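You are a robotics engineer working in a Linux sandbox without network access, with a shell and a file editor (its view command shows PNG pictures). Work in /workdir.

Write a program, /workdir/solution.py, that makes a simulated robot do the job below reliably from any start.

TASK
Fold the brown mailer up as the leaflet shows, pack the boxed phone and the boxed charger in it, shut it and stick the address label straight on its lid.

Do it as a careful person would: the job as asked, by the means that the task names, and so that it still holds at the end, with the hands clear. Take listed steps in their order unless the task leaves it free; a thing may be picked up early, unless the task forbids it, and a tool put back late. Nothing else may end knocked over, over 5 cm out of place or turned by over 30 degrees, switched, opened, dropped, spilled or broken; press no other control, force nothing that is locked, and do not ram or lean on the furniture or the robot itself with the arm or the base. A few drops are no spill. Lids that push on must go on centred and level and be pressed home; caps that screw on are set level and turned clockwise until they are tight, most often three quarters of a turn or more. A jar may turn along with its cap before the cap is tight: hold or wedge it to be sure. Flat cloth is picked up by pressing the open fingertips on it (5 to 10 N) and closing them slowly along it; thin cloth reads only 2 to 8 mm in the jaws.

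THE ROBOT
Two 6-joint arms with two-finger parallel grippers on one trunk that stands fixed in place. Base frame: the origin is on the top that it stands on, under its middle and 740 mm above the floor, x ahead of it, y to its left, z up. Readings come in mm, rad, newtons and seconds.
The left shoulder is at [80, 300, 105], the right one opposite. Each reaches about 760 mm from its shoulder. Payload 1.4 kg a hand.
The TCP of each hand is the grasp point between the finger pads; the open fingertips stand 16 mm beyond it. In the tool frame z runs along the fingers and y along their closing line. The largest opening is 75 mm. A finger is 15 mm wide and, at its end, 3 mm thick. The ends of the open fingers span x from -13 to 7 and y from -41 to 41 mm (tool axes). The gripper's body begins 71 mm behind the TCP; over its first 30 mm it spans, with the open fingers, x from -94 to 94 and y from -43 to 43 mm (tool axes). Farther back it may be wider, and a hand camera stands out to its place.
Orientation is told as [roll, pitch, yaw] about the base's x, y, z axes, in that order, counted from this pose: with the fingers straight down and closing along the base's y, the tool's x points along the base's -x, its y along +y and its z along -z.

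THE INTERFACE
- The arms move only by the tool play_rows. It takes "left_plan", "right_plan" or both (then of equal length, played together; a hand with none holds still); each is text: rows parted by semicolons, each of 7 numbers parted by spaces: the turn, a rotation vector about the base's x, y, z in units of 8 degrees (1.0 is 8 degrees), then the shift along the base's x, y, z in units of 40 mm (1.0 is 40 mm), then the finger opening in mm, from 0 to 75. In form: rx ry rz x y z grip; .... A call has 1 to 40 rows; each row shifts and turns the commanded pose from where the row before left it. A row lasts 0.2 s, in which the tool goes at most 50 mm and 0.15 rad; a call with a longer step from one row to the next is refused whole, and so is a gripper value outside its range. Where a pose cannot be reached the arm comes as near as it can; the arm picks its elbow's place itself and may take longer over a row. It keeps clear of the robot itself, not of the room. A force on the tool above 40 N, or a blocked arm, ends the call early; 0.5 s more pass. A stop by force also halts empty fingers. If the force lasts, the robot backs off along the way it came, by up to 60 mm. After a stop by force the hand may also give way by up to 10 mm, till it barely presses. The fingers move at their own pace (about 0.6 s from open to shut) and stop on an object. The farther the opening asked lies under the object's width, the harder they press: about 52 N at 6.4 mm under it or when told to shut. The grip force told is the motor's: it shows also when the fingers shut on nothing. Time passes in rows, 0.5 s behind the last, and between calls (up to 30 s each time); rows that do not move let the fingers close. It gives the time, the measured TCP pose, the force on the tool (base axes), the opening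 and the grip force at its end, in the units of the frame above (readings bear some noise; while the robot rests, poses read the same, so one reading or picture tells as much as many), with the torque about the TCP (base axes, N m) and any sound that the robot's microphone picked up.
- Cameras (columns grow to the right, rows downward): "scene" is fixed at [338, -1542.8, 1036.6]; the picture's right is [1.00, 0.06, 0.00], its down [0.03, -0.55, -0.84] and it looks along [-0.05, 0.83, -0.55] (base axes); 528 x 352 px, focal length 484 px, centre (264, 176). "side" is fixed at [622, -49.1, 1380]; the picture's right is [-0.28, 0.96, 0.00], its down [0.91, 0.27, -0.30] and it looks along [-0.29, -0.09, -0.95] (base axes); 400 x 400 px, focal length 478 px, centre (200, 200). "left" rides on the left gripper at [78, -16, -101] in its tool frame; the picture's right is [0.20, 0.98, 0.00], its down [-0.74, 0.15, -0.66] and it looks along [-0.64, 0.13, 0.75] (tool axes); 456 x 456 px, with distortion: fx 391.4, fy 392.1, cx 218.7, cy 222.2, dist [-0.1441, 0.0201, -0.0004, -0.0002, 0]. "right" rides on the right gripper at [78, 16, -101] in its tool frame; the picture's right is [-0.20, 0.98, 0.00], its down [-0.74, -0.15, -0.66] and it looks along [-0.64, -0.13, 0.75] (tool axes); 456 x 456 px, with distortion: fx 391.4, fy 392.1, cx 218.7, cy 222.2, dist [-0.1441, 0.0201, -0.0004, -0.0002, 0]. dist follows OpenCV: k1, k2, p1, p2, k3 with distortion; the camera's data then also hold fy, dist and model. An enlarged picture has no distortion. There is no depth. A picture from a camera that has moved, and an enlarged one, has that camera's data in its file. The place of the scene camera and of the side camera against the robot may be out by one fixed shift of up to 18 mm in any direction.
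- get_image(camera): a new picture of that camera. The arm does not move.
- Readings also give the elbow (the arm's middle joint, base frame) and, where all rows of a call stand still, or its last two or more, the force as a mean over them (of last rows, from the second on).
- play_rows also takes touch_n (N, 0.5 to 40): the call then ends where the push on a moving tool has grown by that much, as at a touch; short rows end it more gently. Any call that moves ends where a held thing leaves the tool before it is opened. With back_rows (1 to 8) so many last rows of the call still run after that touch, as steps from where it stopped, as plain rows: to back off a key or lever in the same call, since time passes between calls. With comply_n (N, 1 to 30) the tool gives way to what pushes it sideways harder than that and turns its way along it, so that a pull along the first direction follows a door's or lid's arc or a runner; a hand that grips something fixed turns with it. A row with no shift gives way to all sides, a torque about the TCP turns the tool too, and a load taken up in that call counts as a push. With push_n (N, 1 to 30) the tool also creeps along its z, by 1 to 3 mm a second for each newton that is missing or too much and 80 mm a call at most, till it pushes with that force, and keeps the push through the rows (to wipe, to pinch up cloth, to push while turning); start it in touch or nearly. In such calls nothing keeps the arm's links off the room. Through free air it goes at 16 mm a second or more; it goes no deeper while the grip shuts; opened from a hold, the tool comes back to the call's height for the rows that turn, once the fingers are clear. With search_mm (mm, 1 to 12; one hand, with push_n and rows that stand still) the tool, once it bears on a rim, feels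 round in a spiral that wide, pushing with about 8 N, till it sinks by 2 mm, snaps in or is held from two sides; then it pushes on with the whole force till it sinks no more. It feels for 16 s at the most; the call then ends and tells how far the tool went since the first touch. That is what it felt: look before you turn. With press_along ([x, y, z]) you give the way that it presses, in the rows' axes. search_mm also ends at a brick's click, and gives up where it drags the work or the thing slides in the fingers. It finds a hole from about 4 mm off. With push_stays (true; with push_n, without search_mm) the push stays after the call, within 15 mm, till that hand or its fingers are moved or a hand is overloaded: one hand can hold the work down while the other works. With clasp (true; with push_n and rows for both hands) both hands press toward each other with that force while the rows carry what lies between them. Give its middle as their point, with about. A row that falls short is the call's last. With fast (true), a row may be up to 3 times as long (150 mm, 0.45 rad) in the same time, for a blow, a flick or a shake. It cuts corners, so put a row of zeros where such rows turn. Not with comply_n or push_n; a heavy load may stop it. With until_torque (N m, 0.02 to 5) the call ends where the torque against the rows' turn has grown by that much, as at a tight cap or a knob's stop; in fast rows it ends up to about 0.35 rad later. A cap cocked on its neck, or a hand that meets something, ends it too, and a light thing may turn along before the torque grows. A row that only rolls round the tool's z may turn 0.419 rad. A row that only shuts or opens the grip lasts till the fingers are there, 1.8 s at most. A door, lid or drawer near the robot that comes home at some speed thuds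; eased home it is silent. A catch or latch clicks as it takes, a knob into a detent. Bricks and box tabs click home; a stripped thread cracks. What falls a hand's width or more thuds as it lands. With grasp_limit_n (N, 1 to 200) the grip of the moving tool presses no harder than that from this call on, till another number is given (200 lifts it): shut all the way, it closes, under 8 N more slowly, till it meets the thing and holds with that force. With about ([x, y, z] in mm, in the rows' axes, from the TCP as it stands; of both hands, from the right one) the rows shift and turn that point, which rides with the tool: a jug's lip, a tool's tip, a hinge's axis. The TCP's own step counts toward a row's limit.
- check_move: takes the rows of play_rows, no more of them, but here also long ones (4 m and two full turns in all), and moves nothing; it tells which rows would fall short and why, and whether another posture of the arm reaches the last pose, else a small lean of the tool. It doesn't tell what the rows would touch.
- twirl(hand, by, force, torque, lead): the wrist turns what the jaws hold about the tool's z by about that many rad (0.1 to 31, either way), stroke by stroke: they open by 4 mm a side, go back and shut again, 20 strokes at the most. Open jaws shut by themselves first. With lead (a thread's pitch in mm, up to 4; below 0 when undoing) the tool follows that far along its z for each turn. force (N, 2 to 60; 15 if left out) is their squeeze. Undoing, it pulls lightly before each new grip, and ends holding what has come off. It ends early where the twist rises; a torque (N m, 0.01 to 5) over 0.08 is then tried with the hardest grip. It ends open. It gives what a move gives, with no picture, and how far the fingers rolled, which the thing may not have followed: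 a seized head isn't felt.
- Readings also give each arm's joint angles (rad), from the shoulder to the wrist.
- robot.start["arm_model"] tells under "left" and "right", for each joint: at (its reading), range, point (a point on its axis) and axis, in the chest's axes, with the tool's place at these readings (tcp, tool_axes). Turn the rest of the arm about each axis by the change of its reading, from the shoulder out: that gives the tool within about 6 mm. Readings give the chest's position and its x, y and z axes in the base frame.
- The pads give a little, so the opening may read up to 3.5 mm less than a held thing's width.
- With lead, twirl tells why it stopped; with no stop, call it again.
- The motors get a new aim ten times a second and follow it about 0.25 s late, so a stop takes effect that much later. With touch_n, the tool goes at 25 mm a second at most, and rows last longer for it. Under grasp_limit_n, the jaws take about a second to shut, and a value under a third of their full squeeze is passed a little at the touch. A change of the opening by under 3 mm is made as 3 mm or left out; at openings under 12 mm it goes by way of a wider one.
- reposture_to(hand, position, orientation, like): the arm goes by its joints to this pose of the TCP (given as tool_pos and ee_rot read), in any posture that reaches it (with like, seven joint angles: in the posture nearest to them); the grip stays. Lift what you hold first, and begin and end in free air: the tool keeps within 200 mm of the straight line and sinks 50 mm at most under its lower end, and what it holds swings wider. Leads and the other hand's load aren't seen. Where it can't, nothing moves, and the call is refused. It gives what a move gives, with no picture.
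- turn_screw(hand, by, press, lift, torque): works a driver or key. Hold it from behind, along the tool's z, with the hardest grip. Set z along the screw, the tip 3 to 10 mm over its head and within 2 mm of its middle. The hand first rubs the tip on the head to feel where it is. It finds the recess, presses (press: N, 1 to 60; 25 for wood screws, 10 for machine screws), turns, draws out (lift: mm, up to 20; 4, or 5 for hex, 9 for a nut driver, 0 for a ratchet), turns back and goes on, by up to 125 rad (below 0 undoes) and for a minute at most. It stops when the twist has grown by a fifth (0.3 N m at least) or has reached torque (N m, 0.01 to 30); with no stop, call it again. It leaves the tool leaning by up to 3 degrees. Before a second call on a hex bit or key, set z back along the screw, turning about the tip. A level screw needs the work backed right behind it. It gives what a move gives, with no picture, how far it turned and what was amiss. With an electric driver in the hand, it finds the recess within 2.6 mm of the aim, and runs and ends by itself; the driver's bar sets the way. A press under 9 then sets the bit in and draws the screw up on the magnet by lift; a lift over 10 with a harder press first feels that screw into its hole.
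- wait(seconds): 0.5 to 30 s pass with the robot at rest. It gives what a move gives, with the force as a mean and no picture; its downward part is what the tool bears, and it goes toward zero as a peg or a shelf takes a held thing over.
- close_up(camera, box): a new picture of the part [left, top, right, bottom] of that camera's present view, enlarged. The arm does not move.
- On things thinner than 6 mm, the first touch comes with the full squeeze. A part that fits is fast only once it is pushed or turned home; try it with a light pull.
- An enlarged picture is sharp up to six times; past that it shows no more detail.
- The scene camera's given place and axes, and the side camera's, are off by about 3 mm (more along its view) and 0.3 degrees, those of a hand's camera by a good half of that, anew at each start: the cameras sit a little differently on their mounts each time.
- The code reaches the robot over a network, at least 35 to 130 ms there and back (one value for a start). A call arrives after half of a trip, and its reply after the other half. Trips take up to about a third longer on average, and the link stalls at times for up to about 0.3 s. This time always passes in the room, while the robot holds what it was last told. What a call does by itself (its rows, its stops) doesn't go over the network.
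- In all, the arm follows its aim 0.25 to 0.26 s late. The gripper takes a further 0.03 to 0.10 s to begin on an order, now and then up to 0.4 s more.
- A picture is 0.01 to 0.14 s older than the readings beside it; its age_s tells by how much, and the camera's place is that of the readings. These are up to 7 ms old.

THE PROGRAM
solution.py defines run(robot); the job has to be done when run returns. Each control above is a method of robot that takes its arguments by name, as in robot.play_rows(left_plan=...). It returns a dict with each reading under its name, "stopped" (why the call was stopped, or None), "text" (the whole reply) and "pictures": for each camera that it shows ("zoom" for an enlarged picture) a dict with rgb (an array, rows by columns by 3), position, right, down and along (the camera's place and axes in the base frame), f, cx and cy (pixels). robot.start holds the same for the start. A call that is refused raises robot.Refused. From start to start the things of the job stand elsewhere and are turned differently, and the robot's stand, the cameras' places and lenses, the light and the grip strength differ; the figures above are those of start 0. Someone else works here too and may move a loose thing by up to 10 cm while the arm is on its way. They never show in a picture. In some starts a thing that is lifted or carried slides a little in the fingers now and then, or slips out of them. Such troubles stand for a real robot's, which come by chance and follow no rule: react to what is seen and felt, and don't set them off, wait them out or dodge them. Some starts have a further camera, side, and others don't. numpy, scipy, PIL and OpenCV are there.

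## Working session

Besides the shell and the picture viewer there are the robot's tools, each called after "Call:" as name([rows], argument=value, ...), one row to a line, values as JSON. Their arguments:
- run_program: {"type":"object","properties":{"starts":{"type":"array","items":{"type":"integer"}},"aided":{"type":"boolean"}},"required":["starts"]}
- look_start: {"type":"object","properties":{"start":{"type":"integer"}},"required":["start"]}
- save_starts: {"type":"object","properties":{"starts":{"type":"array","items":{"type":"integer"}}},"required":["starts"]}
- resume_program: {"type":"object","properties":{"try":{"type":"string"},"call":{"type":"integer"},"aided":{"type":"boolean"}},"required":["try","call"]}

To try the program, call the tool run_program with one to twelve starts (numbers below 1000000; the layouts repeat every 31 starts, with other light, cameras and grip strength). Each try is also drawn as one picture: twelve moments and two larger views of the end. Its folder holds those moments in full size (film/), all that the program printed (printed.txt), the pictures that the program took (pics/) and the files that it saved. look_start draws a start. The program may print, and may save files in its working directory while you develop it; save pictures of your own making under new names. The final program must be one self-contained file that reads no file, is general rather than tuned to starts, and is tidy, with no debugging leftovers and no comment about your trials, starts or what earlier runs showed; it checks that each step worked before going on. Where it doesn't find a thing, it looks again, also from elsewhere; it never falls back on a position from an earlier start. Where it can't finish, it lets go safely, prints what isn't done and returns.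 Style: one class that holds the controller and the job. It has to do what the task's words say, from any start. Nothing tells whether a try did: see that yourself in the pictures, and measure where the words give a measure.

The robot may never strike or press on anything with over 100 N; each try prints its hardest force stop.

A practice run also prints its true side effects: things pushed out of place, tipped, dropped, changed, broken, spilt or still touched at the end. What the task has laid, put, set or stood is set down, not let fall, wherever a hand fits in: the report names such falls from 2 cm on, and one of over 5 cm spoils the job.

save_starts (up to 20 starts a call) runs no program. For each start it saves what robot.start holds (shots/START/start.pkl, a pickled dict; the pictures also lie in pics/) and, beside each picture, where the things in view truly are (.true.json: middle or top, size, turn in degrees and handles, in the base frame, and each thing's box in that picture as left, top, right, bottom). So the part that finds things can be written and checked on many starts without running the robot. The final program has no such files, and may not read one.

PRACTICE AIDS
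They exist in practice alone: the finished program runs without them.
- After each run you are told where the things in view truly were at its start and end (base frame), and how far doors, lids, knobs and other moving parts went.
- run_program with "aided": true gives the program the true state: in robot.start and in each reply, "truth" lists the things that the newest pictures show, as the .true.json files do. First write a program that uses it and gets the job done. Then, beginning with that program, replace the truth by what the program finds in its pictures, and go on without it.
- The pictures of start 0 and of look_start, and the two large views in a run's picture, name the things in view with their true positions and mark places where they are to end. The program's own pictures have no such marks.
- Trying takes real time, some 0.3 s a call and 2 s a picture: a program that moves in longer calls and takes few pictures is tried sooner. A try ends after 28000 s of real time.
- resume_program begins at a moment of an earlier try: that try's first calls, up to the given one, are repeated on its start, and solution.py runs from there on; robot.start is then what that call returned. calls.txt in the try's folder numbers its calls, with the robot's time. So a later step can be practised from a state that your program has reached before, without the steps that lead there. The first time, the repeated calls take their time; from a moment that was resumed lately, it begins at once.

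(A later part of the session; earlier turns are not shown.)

```bash
cd /workdir && ls . src dev && wc -l src/*.py dev/h.py dev/x9.py && cat mk.sh && cat src/a_head.py
```

```text
.:
__pycache__
dev
mk.sh
old
pics
runs
sh.sh
shots
show.sh
solution.py
src
start0
tools
view

dev:
blank.py
ctl.py
e1.py
e2.py
e3.py
e4.py
e5.py
fit1.py
flapmap.py
h.py
help.py
kin.py
maps.py
model0.py
reach.py
rect.py
t1.py
t2.py
t3.py
v1.py
v2.py
v3.py
v3b.py
wingmap.py
x1.py
x2.py
x3.py
x4.py
x5.py
x6.py
x7.py
x8.py
x9.py
y1.py
y2.py

src:
a_head.py
b_arm.py
c_plan.py
d_see.py
e_find.py
z_dev.py
  268 src/a_head.py
  195 src/b_arm.py
  130 src/c_plan.py
  184 src/d_see.py
  118 src/e_find.py
   65 src/z_dev.py
  399 dev/h.py
   34 dev/x9.py
 1393 total
#!/bin/bash
# mk.sh experiment.py [mark file]
cd /workdir; cat src/[a-y]_*.py src/z_dev.py $1 > solution.py
if [ -n "$2" ]; then echo "STATE='$(tail -1 $2)'" >> solution.py; echo "resume $(dirname $2) call $(head -1 $2)"; fi
python3 -m py_compile solution.py
"""Folds a roll-end mailer, packs a phone and a charger in it, shuts it and labels it.

Lengths are in mm and angles in degrees; joint angles alone are in radians. Poses are 4 x 4 matrices, and most
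functions also take arrays of them. The mailer's frame has its origin under the middle of its floor, X toward the
front wall and Z up. A side of the mailer is named by the sign of its Y.
"""
import re
from itertools import product
from types import SimpleNamespace as Record

import cv2
import numpy as np
from scipy.optimize import least_squares
from scipy.sparse import csr_matrix
from scipy.sparse.csgraph import dijkstra
from scipy.spatial.transform import Rotation

HANDS = ('left', 'right')
OTHER = {'left': 'right', 'right': 'left'}
OUTWARD = {'left': 1, 'right': -1}
SIDES = (1, -1)
JOINTS = [0, 1, 3, 4, 5, 6]
TOOL_DOWN = np.diag([-1.0, 1.0, -1.0])
WORLD = np.eye(4)
TIP = np.array([-3.0, 0.0, 16.0])
SAG_PER_NM = np.array([0.0, 0.1, 0.13, 0.42, 0.55, 0.0])
BASE_LEAN = np.array([0.0, -0.85, 0.0, 4.2, 0.0, 2.4])
# How far the joints' zeros, and the turn and place of an arm's base or of a camera, may be from what the robot tells.
DOUBTS = {'joints': (0.3, 0.4, 0.6, 2.3, 1.2, 2.3), 'base': (0.1, 0.1, 0.01, 1.2, 1.2, 1.2),
          'hand camera': (0.2, 0.2, 0.2, 1.7, 1.7, 1.7), 'fixed camera': (0.3, 0.3, 0.3, 12, 12, 12)}
GIVE_PER_N = 0.3

# The hand as balls (x, y, z, radius) in the tool's frame: one shut finger, from its tip back, and the rest.
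FINGER = np.array([(1, 2, 12, 4), (-2, 3, -2, 7), (0, 6, -18, 8), (-24, 5, -18, 6), (-2, 10, -36, 10),
                   (-24, 10, -36, 10), (-44, 8, -36, 8), (-6, 14, -58, 13), (-32, 14, -58, 13), (-58, 14, -60, 13),
                   (-84, 14, -64, 12)], float)
PALM = np.array([(x, y, -83, 13) for x in (-5, -44, -83) for y in (-31, 0, 31)]
                + [(-44, 0, z, 30) for z in (-115, -145, -175)]
                + [(-82, 0, -110, 16), (15, 0, -120, 8), (45, 0, -118, 10)], float)
HAND_CAMERA = (83.0, 16.0, -112.0, 18.0)

SIZES = {'phone': (135.0, 56.0, 18.0), 'charger': (80.0, 46.0, 20.0), 'feeder': (118.0, 120.0, 75.0),
         'label': (90.0, 60.0, 75.0)}
LABEL_ON_FEEDER = 38.0

CARD = 3.0
# Each panel: parent, a point of its crease, the axis that folds it inward, and its outline in the flat blank.
PANELS = {
    'floor': (None, None, None, [(66.4, 108.2), (-66.4, 108.2), (-66.4, -108.2), (66.4, -108.2)]),
    'front': ('floor', (66.4, 0), (0, -1), [(66.4, -105), (129.3, -105), (129.3, -11), (119, -4), (119, 4),
                                            (129.3, 11), (129.3, 105), (66.4, 105)]),
    'back': ('floor', (-66.4, 0), (0, 1), [(-66.4, 105), (-129.3, 105), (-129.3, -105), (-66.4, -105)]),
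    'lid': ('back', (-129.3, 0), (0, 1), [(-129.3, 97), (-259, 97), (-259, -97), (-129.3, -97)]),
    'flap': ('lid', (-259, 0), (0, 1), [(-259, 92.5), (-296, 92.5), (-310, 86), (-315.7, 72),
                                        (-315.7, -72), (-310, -86), (-296, -92.5), (-259, -92.5)]),
}
EAR = [(69.3, 104.8), (127, 104.8), (125, 141.7), (111.3, 167), (69.3, 167)]
INNER_END = [(60.7, 238.5), (47, 238.5), (46, 241.5), (24, 241.5), (23, 238.5)]
for sign in SIDES:
    PANELS.update({(part, sign): (parent, (0, sign * crease), (sign, 0), [(x, sign * y) for x, y in outline][::sign])
                   for part, parent, crease, outline in (
        ('front ear', 'front', 104.8, EAR),
        ('back ear', 'back', 104.8, [(-x, y) for x, y in EAR[::-1]]),
        ('wing', 'lid', 96.4, [(-132.4, 96.4), (-134, 105), (-138, 114.6), (-146, 124), (-157, 133),
                               (-186, 150.7), (-233, 150.7), (-252, 96.4)]),
        ('outer', 'floor', 108.2, [(67.9, 108.2), (67.9, 171.2), (-67.9, 171.2), (-67.9, 108.2)]),
        ('rim', ('outer', sign), 171.2, [(63.6, 171.2), (63.6, 178), (-63.6, 178), (-63.6, 171.2)]),
        ('inner', ('rim', sign), 178.0, [(63.6, 178), *INNER_END, *[(-x, y) for x, y in INNER_END[::-1]],
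                                         (-63.6, 178)]))})
HINGES = list(PANELS)[1:]

# Steps of colour across an edge, as weights of the logarithms of red, green and blue that make them about one.
BRIGHT = np.full(3, 1 / 3)
BROWN = np.array([1.5, -1.0, -0.5]) / 0.2
TEAL = np.array([-1.0, 1.0, 0.0]) / 0.3
BLUE = np.array([-1.0, 0.0, 1.0]) / 0.6
CREAM = BRIGHT / 0.6 + np.array([0.5, 0.5, -1.0]) / 0.25
# The top of each thing: lines with its inside to their left, and the step of colour across them.
LOOKS = {
    'phone': [([(-42, -28), (67.5, -28), (67.5, 28), (-42, 28)], BRIGHT / 0.4),
              ([(-42, 28), (-67.5, 28), (-67.5, -28), (-42, -28), (-42, 28)], TEAL)],
    'charger': [([(40, -23), (40, 23), (-40, 23), (-40, -23), (40, -23)], BLUE)],
    'label': [([(15, 30), (-45, 30), (-45, -30), (15, -30)], BRIGHT / 0.9),
              ([(25, -30), (45, -30), (45, 30), (25, 30)], BRIGHT / 0.45),
              ([(0, 60), (-97, 60), (-97, -60), (0, -60)], -BRIGHT / 0.6)]}


def vec(*values):
    return np.stack(np.broadcast_arrays(*values), -1).astype(float)


def norm(vector):
    return np.linalg.norm(vector, axis=-1)


def unit(vector):
    return np.asarray(vector, float) / np.maximum(norm(vector), 1e-9)[..., None]


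def sin(degrees):
    return np.sin(np.radians(degrees))


def cos(degrees):
    return np.cos(np.radians(degrees))


def wrap(degrees, period=360.0):
    return (degrees + period / 2) % period - period / 2


def bearing(vector):
    return np.degrees(np.arctan2(vector[..., 1], vector[..., 0]))


def short_of(values, least):
    return np.maximum(0, least - values)


def grid(*axes):
    """Every combination of the axes' values, one to a row."""
    return vec(*np.meshgrid(*axes, indexing='ij')).reshape(-1, len(axes))


def rotation(vector):
    """The rotation matrix of a rotation vector."""
    vector = np.radians(vector)
    return Rotation.from_rotvec(vector.reshape(-1, 3)).as_matrix().reshape(*vector.shape, 3)


def rotation_vector(matrix):
    axes = matrix[..., :3, :3]
    return np.degrees(Rotation.from_matrix(axes.reshape(-1, 3, 3)).as_rotvec()).reshape(axes.shape[:-1])


def pose(axes, place=(0, 0, 0)):
    matrix = np.zeros(np.broadcast_shapes(np.shape(axes)[:-2], np.shape(place)[:-1]) + (4, 4))
    matrix[..., :3, :3], matrix[..., :3, 3], matrix[..., 3, 3] = axes, place, 1
    return matrix


def shift(offset):
    return pose(WORLD[:3, :3], offset)


def raised(matrix, height):
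    return shift(vec(0, 0, height)) @ matrix


def rotate(matrix, vector):
    return (matrix[..., :3, :3] @ np.asarray(vector, float)[..., None])[..., 0]


def turn(vector, centre):
    """The motion that turns by a rotation vector about a point."""
    axes = rotation(vector)
    return pose(axes, centre - rotate(axes, centre))


def flat_pose(x, y, yaw):
    return pose(rotation(vec(0, 0, yaw)), vec(x, y, 0))


def yaw_of(matrix):
    return bearing(matrix[..., :2, 0])


def inverse(matrix):
    axes = np.swapaxes(matrix[..., :3, :3], -1, -2)
    return pose(axes, -rotate(axes, matrix[..., :3, 3]))


def apply(matrix, points):
    """Where each pose takes a point, or each of a row of points."""
    place = matrix[..., :3, 3] if np.ndim(points) == 1 else matrix[..., None, :3, 3]
    return np.asarray(points, float) @ np.swapaxes(matrix[..., :3, :3], -1, -2) + place


def between(first, last, part):
    part = np.asarray(part, float)[..., None]
    axes = rotation(part * rotation_vector(last @ inverse(first))) @ first[:3, :3]
    return pose(axes, first[:3, 3] + part * (last - first)[:3, 3])


def tool_axes(camera, lean=0.0, roll=0.0):
    """Axes of a tool whose camera is at the given bearing.

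    With lean the fingers point away from the camera's side, with roll they swing along their closing line.
    """
    return rotation(vec(0, 0, camera + 180)) @ rotation(vec(0, -lean, 0)) @ rotation(vec(roll, 0, 0)) @ TOOL_DOWN


def tip_pose(axes, place, point=TIP):
    """The pose of the TCP that puts a point of the tool at a place."""
    return pose(axes, place - rotate(axes, point))


def panel_poses(folds):
    """The motions that take the panels from the flat blank to their folded places."""
    creases, axes = (np.array([(*PANELS[name][k], z) for name in HINGES]) for k, z in ((1, CARD / 2), (2, 0)))
    poses = {'floor': WORLD}
    for name, fold in zip(HINGES, turn(axes * [[folds.get(name, 0.0)] for name in HINGES], creases)):
        poses[name] = poses[PANELS[name][0]] @ fold
    return poses


def block(frame, low, high):
    """An obstacle: the pose of a cuboid's middle, with its half sizes for a last row."""
    matrix = frame @ shift(np.add(low, high) / 2)
    matrix[3, :3] = np.subtract(high, low) / 2
    return matrix


def gaps(balls, blocks):
    """The distance from each ball to the nearest block, below zero within it."""
    beyond = abs((balls[..., None, :, :3] - blocks[..., None, :3, 3]) @ blocks[..., :3, :3]) - blocks[..., 3:, :3]
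    x, y, z = np.moveaxis(beyond, -1, 0)
    outside = np.sqrt(np.maximum(x, 0) ** 2 + np.maximum(y, 0) ** 2 + np.maximum(z, 0) ** 2)
    return (outside + np.minimum(np.maximum(np.maximum(x, y), z), 0)).min(-2) - balls[..., 3]


def apart(balls, others):
    """How far two sets of balls are from each other; the robot wants more room between the thick parts."""
    first, second = balls[..., :3], others[:, :3]
    squares = (first ** 2).sum(-1)[..., None] + (second ** 2).sum(-1) - 2 * first @ second.T
    radii = balls[..., 3:] + others[:, 3] + 22 * ((balls[..., 3:] > 15) & (others[:, 3] > 15))
    return (np.sqrt(np.maximum(squares, 0)) - radii).min((-1, -2))


def stop(place, axes, give=(0, 0, 0), folds=None, opening=0.0, point=TIP):
    """Where a point of the tool is to be in the mailer's frame, while the mailer has these folds.

    `give` holds the turns about the tool's own axes that count as little.
    """
    return Record(place=np.array(place, float), axes=axes, give=np.array(give, float), folds=folds or {},
                  opening=opening, point=np.array(point, float))


def eye_of(picture):
    return pose(np.array([picture['right'], picture['down'], picture['along']]).T, picture['position'])


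def require(condition, failure):
    if not condition:
        raise RuntimeError(failure)


def six_numbers(matrix):
    return np.r_[rotation_vector(matrix), matrix[:3, 3]]


def from_six(numbers):
    return pose(rotation(numbers[:3]), numbers[3:])


def along_lines(corners, spacing):
    """Evenly spaced points on a chain of lines, and the lines' directions there."""
    corners = vec(*np.transpose(corners), 0)
    pairs = [(a + (b - a) * (k + 0.5) / count, unit(b - a)) for a, b in zip(corners, corners[1:])
             for count in [int(round(norm(b - a) / spacing))] for k in range(count)]
    return np.swapaxes(pairs, 0, 1)


def hidden(eye, rays, balls):
    """Whether each ray from an eye meets a ball."""
    distance = norm(balls[..., :3] - eye)
    width = np.where(distance > 1.5 * balls[..., 3], (balls[..., 3] + 5) / distance, 0)
    return (unit(balls[..., :3] - eye) @ unit(rays).T > np.sqrt(short_of(width ** 2, 1))[..., None]).any(-2)
```

```bash
cd /workdir && cat src/b_arm.py src/c_plan.py
```

```text
class MailerJob:
    """The controller of both arms, what they see, and the job."""

    def __init__(self, robot):
        self.robot = robot
        self.reading = robot.start
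        self.arms = {hand: self.arm_geometry(robot.start['arm_model'][hand]) for hand in HANDS}
        self.cameras = dict(robot.start['pictures'])
        self.fixed_cameras = [camera for camera in ('side', 'scene') if camera in self.cameras]
        self.errors = {part: np.zeros(6) for part in (*product(HANDS, ('joints', 'base', 'hand camera')),
                                                      *product(self.fixed_cameras, ['fixed camera']))}
        self.grip = {hand: np.clip(self.opening(hand), 0, 75) for hand in HANDS}
        self.aim, self.sent, self.heard = {}, {}, ''
        self.anchor(*HANDS)
        self.hand_camera = {hand: inverse(self.read_pose(hand)) @ eye_of(self.cameras[hand]) for hand in HANDS}
        self.sheet = self.flat_sheet()
        self.box, self.edge, self.wall = None, np.inf, self.arms['left'].foot[1] + 120
        self.folds = dict.fromkeys(HINGES, 0.0)
        self.things = {}
        self.random = np.random.default_rng(0)

    # ---------------------------------------------------------------- kinematics

    def arm_geometry(self, model):
        """The arm's axes and links in the posture nearest to the model's that points the tool straight down."""
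        chest = np.array(self.reading['chest position'])
        arm = Record(at=np.array(model['at'])[JOINTS], range=np.array(model['range'])[JOINTS].T,
                     point=np.array(model['point'])[JOINTS] + chest, axis=unit(np.array(model['axis'])[JOINTS]))
        home = vec(0, *arm.at[1:3], np.pi - arm.at[1:3].sum(), np.pi / 2, 0)
        links = self.links(arm, home)
        arm.rest = arm.at
        arm.at, arm.axis, arm.point = home, rotate(links, arm.axis), rotate(links, arm.point) + links[:, :3, 3]
        arm.tool = links[5] @ pose(rotation(rotation_vector(np.array(model['tool_axes']).T)), model['tcp'] + chest)
        arm.foot, wrist = arm.point[0] * [1, 1, 0], vec(*arm.point[5, :2], arm.point[4, 2])
        arm.plane = [complex(x - arm.foot[0], z) for x, _, z in (*arm.point[1:4], wrist)]
        arm.wrist = apply(inverse(arm.tool), wrist)
        arm.sense = np.sign([arm.axis[0, 2], 1, 1, 1, arm.axis[4, 0], arm.axis[5, 2]])
        return arm

    @staticmethod
    def links(arm, joints):
        links = turn(arm.axis * np.degrees(joints - arm.at)[..., None], arm.point)
        for j in range(1, 6):
            links[..., j, :, :] = links[..., j - 1, :, :] @ links[..., j, :, :]
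        return links

    def forward(self, hand, joints):
        return self.links(self.arms[hand], joints)[..., 5, :, :] @ self.arms[hand].tool

    def solve(self, hand, target):
        """The joint angles of a pose, and by how many degrees they stay within their ranges."""
        arm = self.arms[hand]
        wrist = apply(target, arm.wrist) - arm.foot
        heading = np.arctan2(wrist[..., 1], wrist[..., 0])
        axes = target[..., :3, :3] * np.diag(TOOL_DOWN)
        level = (axes[..., 0, :] + 1j * axes[..., 1, :]) * np.exp(-1j * heading)[..., None]
        pitch = np.arctan2(level[..., 2].real, axes[..., 2, 2])
        swing = -np.arcsin(np.clip(level[..., 2].imag, -1, 1))
        spin = np.arctan2(level[..., 0].imag, level[..., 1].imag)
        shoulder, elbow, knuckle, centre = arm.plane
        upper, fore = elbow - shoulder, knuckle - elbow
        span = norm(wrist[..., :2]) + 1j * wrist[..., 2] + (knuckle - centre) * np.exp(-1j * pitch) - shoulder
        cosine = (abs(span) ** 2 - abs(upper) ** 2 - abs(fore) ** 2) / (2 * abs(upper) * abs(fore))
        bend = np.angle(fore / upper) + np.arccos(np.clip(cosine, -1, 1))
        lift = -np.angle(span / (upper + fore * np.exp(-1j * bend)))
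        joints = arm.at + arm.sense * vec(heading, lift, bend, pitch - lift - bend, swing, spin)
        room = np.degrees(np.minimum(joints - arm.range[0], arm.range[1] - joints).min(-1))
        return joints, np.min([room, 100 * (0.95 - cosine), self.unfolded(joints)], 0)

    @staticmethod
    def unfolded(joints):
        """By how many degrees the elbow may bend further before the hand meets its own arm."""
        return 169 - np.degrees(joints[..., 2] + joints[..., 3] / 2)

    def sag(self, hand, joints):
        """How far the arm's own weight bends each joint beyond its reading."""
        arm = self.arms[hand]
        links, point = self.links(arm, joints), arm.point
        middles = np.array([point[0], (point[1] + point[2]) / 2, (point[2] + point[3]) / 2 + [40, 0, 0], point[4],
                            point[5] + [0, 0, 20], point[5] + [-5, 0, -50]])
        borne = np.triu(np.ones((6, 6))) * vec(0, 1.3, 0.9, 0.45, 0.35, 0.7) * 9.81e-3
        lever = (borne @ (rotate(links, middles) + links[..., :3, 3])
                 - borne.sum(1)[:, None] * (rotate(links, point) + links[..., :3, 3]))
        return SAG_PER_NM * np.cross(lever, rotate(links, arm.axis))[..., 2]

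    def correction(self, hand, joints):
        """The motion from where the TCP reads at these joint angles to where it truly is.

        The joints' offsets turn the tool in its resting posture, but don't shift it there.
        """
        arm, offsets = self.arms[hand], np.radians(self.errors[hand, 'joints'])
        bent, base = joints + offsets + np.radians(self.sag(hand, joints)), BASE_LEAN + self.errors[hand, 'base']
        true, read, true_rest, read_rest = self.forward(hand, np.array([bent, joints, arm.rest + offsets, arm.rest]))
        return shift(base[3:] - (true_rest - read_rest)[:3, 3]) @ turn(base[:3], arm.foot) @ true @ inverse(read)

    # ---------------------------------------------------------------- readings

    def joints(self, hand):
        return np.array(self.reading[hand + '_joint angles'])[JOINTS]

    def read_pose(self, hand):
        axes = Rotation.from_euler('xyz', self.reading[hand + '_ee_rot']).as_matrix()
        return pose(axes @ TOOL_DOWN, self.reading[hand + '_tool_pos'])

    def tool(self, hand):
        return self.correction(hand, self.joints(hand)) @ self.read_pose(hand)

    def tip(self, hand):
        return apply(self.tool(hand), TIP)

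    def lag(self, hand):
        return apply(self.aim[hand], TIP) - self.tip(hand)

    def force(self, hand):
        return np.array(self.reading.get(hand + '_mean force', self.reading[hand + '_wrist_force']))

    def opening(self, hand):
        return self.reading[hand + '_gripper_width']

    def take(self, reply):
        self.reading = reply
        self.heard += ' '.join(re.findall('heard:.*', reply['text']))

    def wait(self, seconds):
        self.take(self.robot.wait(seconds=seconds))

    # ---------------------------------------------------------------- motion

    def anchor(self, *hands):
        """Count the next rows from where the hands have got to."""
        for hand in hands:
            self.aim[hand], self.sent[hand] = self.tool(hand), self.read_pose(hand)

    def command(self, hand, target):
        """The pose to ask for so that the TCP truly gets to the target."""
        asked = target
        for _ in range(2):
            asked = inverse(self.correction(hand, self.solve(hand, asked)[0])) @ target
        return asked

    def row(self, hand, target, opening):
        last = self.sent[hand]
        if not np.allclose(target, self.aim[hand], atol=1e-6):
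            self.sent[hand] = self.command(hand, target)
        self.aim[hand], self.grip[hand] = target, opening
        numbers = [*rotation_vector(self.sent[hand] @ inverse(last)) / 8, *(self.sent[hand] - last)[:3, 3] / 40]
        return ' '.join(f'{number:.5f}' for number in numbers) + f' {opening:.1f}'

    def move(self, hand, *path, grip=None, step=10.0, rest=0, **options):
        """Take a hand through poses in rows of `step` mm, and return whether it got to the end.

        `grip` is an opening to take at once, or a list of openings to reach along with the poses.
        """
        path = path or [self.aim[hand]]
        grips = np.broadcast_to(self.grip[hand] if grip is None else grip, len(path))
        rows = [(self.aim[hand], self.grip[hand] if np.ndim(grip) else grips[0])]
        for target, opening in zip(path, grips):
            last, was = rows[-1]
            count = max(norm((target - last)[:3, 3]) / step, norm(rotation_vector(target @ inverse(last))) / min(7, step))
            parts = np.linspace(0, 1, int(count) + 2)[1:]
            rows += zip(between(last, target, parts), was + parts * (opening - was))
        rows = rows[1:] + rows[-1:] * rest
        for first in range(0, len(rows), 40):
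            plan = ';'.join(self.row(hand, *row) for row in rows[first:first + 40])
            self.take(self.robot.play_rows(**{hand + '_plan': plan}, **options))
            if self.reading['stopped'] or 'out of reach' in self.reading['text']:
                self.anchor(hand)
                slipped = re.search(r'row (\d+).*left the tool', self.reading['text'])
                if not slipped:
                    return False
                poses, openings = zip(*rows[first + int(slipped[1]):] or rows[-1:])
                return self.move(hand, *poses, grip=openings, step=1.2 * step, **options)
        return True

    def nudge(self, hand, offset, **options):
        return self.move(hand, shift(offset) @ self.aim[hand], **options)

    def strain(self, hand, goal, most=15.0, within=2.0, tries=2):
        """Lead the command ahead of a loaded tool, by `most` mm at the most, until its tip is at the goal."""
        for _ in range(tries):
            if norm(apply(goal, TIP) - self.tip(hand)) < within:
                break
            lead = self.lag(hand)
            if not self.move(hand, shift(lead * most / max(most, norm(lead))) @ goal, step=6):
                break

    def press(self, hand, force, rows=9):
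        """Bear on what lies just below the fingers, and keep bearing on it."""
        return self.move(hand, rest=rows, push_n=force, press_along=[0, 0, -1], push_stays=True)

    def rise(self, hand, height):
        self.anchor(hand)
        return self.nudge(hand, vec(0, 0, height), step=12)

    # ---------------------------------------------------------------- keeping clear

    def balls(self, hand, target, joints, opening):
        """The hand and its arm as balls; the first four are the ends of the fingers."""
        arm = self.arms[hand]
        parts = np.vstack([np.repeat(FINGER, 2, 0), PALM, vec(*HAND_CAMERA) * [1, -OUTWARD[hand], 1, 1]])
        finger = np.r_[np.tile(SIDES, len(FINGER)), np.zeros(len(PALM) + 1)]
        parts[finger < 0, 1] *= -1
        spread = np.multiply.outer(opening, finger / 2)[..., None] * target[..., None, :3, 1]
        lift, bend, pitch = np.moveaxis(np.exp(-1j * np.cumsum((joints - arm.at)[..., 1:4, None], -2)), -2, 0)
        shoulder, elbow, knuckle, wrist = arm.plane
        upper, fore = (elbow - shoulder) * lift, (knuckle - elbow) * bend
        spots = shoulder + np.concatenate([upper * np.linspace(0, 1, 5), upper + fore * np.linspace(0.06 + 0.2j, 1, 6),
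                                           upper + fore + (wrist - knuckle + vec(0, 62)) * pitch], -1)
        level = spots.real * np.exp(1j * arm.sense[0] * joints[..., :1])
        centres = np.concatenate([apply(target, parts[:, :3]) + spread,
                                  arm.foot + vec(level.real, level.imag, spots.imag)], -2)
        return vec(*np.moveaxis(centres, -1, 0), np.r_[parts[:, 3], np.full(spots.shape[-1], 40.0)])

    def balls_now(self, hand):
        return self.balls(hand, self.tool(hand), self.joints(hand), self.opening(hand))

    def room_blocks(self, skip=()):
        """The table, the robot's pole, all that lies behind and beside the robot, and the things on the table."""
        top = 0 if self.things else SIZES['feeder'][2]
        blocks = [block(WORLD, (-500, -1500, -60), (min(self.edge, 900), 1500, top)),
                  block(WORLD, (-50, -50, 0), (50, 50, 900)), block(WORLD, (-500, -1500, 0), (-60, 1500, 500)),
                  block(WORLD, (-500, self.wall - 8, -300), (1500, 1500, 900))]
        return blocks + [block(frame, np.multiply(SIZES[name], (-0.5, -0.5, 0)), np.multiply(SIZES[name], (0.5, 0.5, 1)))
                         for name, frame in self.things.items() if name not in skip]

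    def surroundings(self, box=None, folds=None, skip=()):
        """The room's blocks and the mailer's panels, as they are or as they will be."""
        box, blocks = self.box if box is None else box, self.room_blocks(skip)
        for name, panel in panel_poses({**self.folds, **(folds or {})}).items():
            if name not in skip and box is not None:
                low, high = np.min(PANELS[name][3], 0), np.max(PANELS[name][3], 0) - (25 * (name[0] == 'wing'), 0)
                blocks.append(block(box @ panel, (*low, 0), (*high, CARD)))
        return np.array(blocks)

    def trouble(self, hand, target, blocks, opening=0.0, other=None, margin=5.0):
        """Zero where the arm reaches a pose with room to spare, and the greater the less it does."""
        joints, room = self.solve(hand, target)
        balls = self.balls(hand, target, joints, opening)
        trouble = short_of(room, margin) ** 2 + (short_of(gaps(balls[..., 4:, :], blocks), margin) ** 2).sum(-1) / 4
        return trouble if other is None else trouble + short_of(apart(balls, other), margin + 4) ** 2 / 4

    def plan(self, hand, stops, skip=(), box=None, other=None, margin=5.0):
        """The poses of a hand's stops, each turned from its wished axes no more than it must be, and their costs."""
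        box, poses, costs = self.box if box is None else box, [], []
        for at in stops:
            blocks, change = self.surroundings(box, at.folds, skip), np.zeros(3)
            ways = np.unique(grid(*[(-1, 0, 1)] * 3) * np.minimum(at.give, 20), axis=0)
            for step in (0, 1, 0.7, 0.35, 0.15):
                changes = change + step * ways[:None if step else 1]
                targets = box @ tip_pose(at.axes @ rotation(changes), at.place, at.point)
                cost = (self.trouble(hand, targets, blocks, at.opening, other, margin)
                        + ((changes / np.maximum(at.give, 1e-6)) ** 2).sum(1))
                change = changes[cost.argmin()]
                if cost.min() < 0.05:
                    break
            poses.append(targets[cost.argmin()])
            costs.append(cost.min())
        return np.array(poses), np.array(costs)

    def route(self, hand, first, last, blocks, opening):
        """Poses through free air from one pose to another, along which every joint turns evenly; None if none."""
        weight, (low, high) = np.degrees(vec(7, 7, 6, 4, 3.5, 2)), self.arms[hand].range
        ends, other = np.clip(self.solve(hand, np.array([first, last]))[0], low, high), self.balls_now(OTHER[hand])

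        def steps(a, b, size):
            return np.linspace(a, b, int(norm((b - a) * weight) / size) + 2)[1:]

        def clearance(joints):
            balls = self.balls(hand, self.forward(hand, joints), joints, opening)
            return np.min([gaps(balls, blocks).min(-1), apart(balls, other) + 8, 6 * self.unfolded(joints)], 0)

        def free(a, b, margin):
            joints = steps(a, b, 18)
            near_ends = (end_gaps - 2 + 0.1 * norm((joints[:, None] - ends) * weight)).min(1)
            return (clearance(joints) >= np.minimum(margin, near_ends)).all()

        def sample():
            lifted = shift(vec(*self.random.normal(0, 60, 2), self.random.uniform(0, 220))) @ between(
                first, last, np.clip(self.random.uniform(-0.3, 1.3), 0, 1))
            spread = self.random.normal(0, self.random.choice([0.1, 0.3, 0.6]), 6)
            return np.clip(self.solve(hand, lifted)[0] + spread, low + 0.07, high - 0.07)

        def search(margin, tries):
            if free(*ends, margin):
                return list(ends)
            trees = [[[end]] for end in ends]
            for _ in range(tries):
                joints, reached = sample(), []
                for tree in trees:
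                    way = tree[norm((np.array([way[-1] for way in tree]) - joints) * weight).argmin()]
                    for end in (joints, steps(way[-1], joints, 90)[0]):
                        if free(way[-1], end, margin):
                            tree.append(way + [end])
                            reached += [tree[-1]] * (end is joints)
                            break
                if len(reached) == 2:
                    return shorten(reached[0] + reached[1][-2::-1], margin)
            return None

        def shorten(way, margin):
            for _ in range(4):
                way = way[:1] + [q for a, b in zip(way, way[1:]) for q in steps(a, b, 90)]
                short, k = way[:1], 0
                while k < len(way) - 1:
                    k = next(n for n in range(len(way) - 1, k, -1) if n == k + 1 or free(way[k], way[n], margin))
                    short.append(way[k])
                way = short[::-1]
            return way

        end_gaps = clearance(ends)
        way = search(24, 150) or search(12, 300) or search(4, 400)
        return way and [*self.forward(hand, np.vstack([steps(a, b, 42) for a, b in zip(way, way[1:])]))[:-1], last]

    def travel(self, hand, goal, grip=None, blocks=None):
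        """Move a hand through free air, and make up for what the arm falls short."""
        self.anchor(hand)
        opening = self.grip[hand] if grip is None else grip
        path = self.route(hand, self.aim[hand], goal, self.surroundings() if blocks is None else blocks, opening)
        require(path, f'the {hand} arm finds no free way')
        require(self.move(hand, *path, grip=grip, step=45), f'the {hand} arm was stopped on its way')
        self.anchor(hand)
        if norm(self.tip(hand) - apply(goal, TIP)) > 2.5:
            self.move(hand, goal)
```

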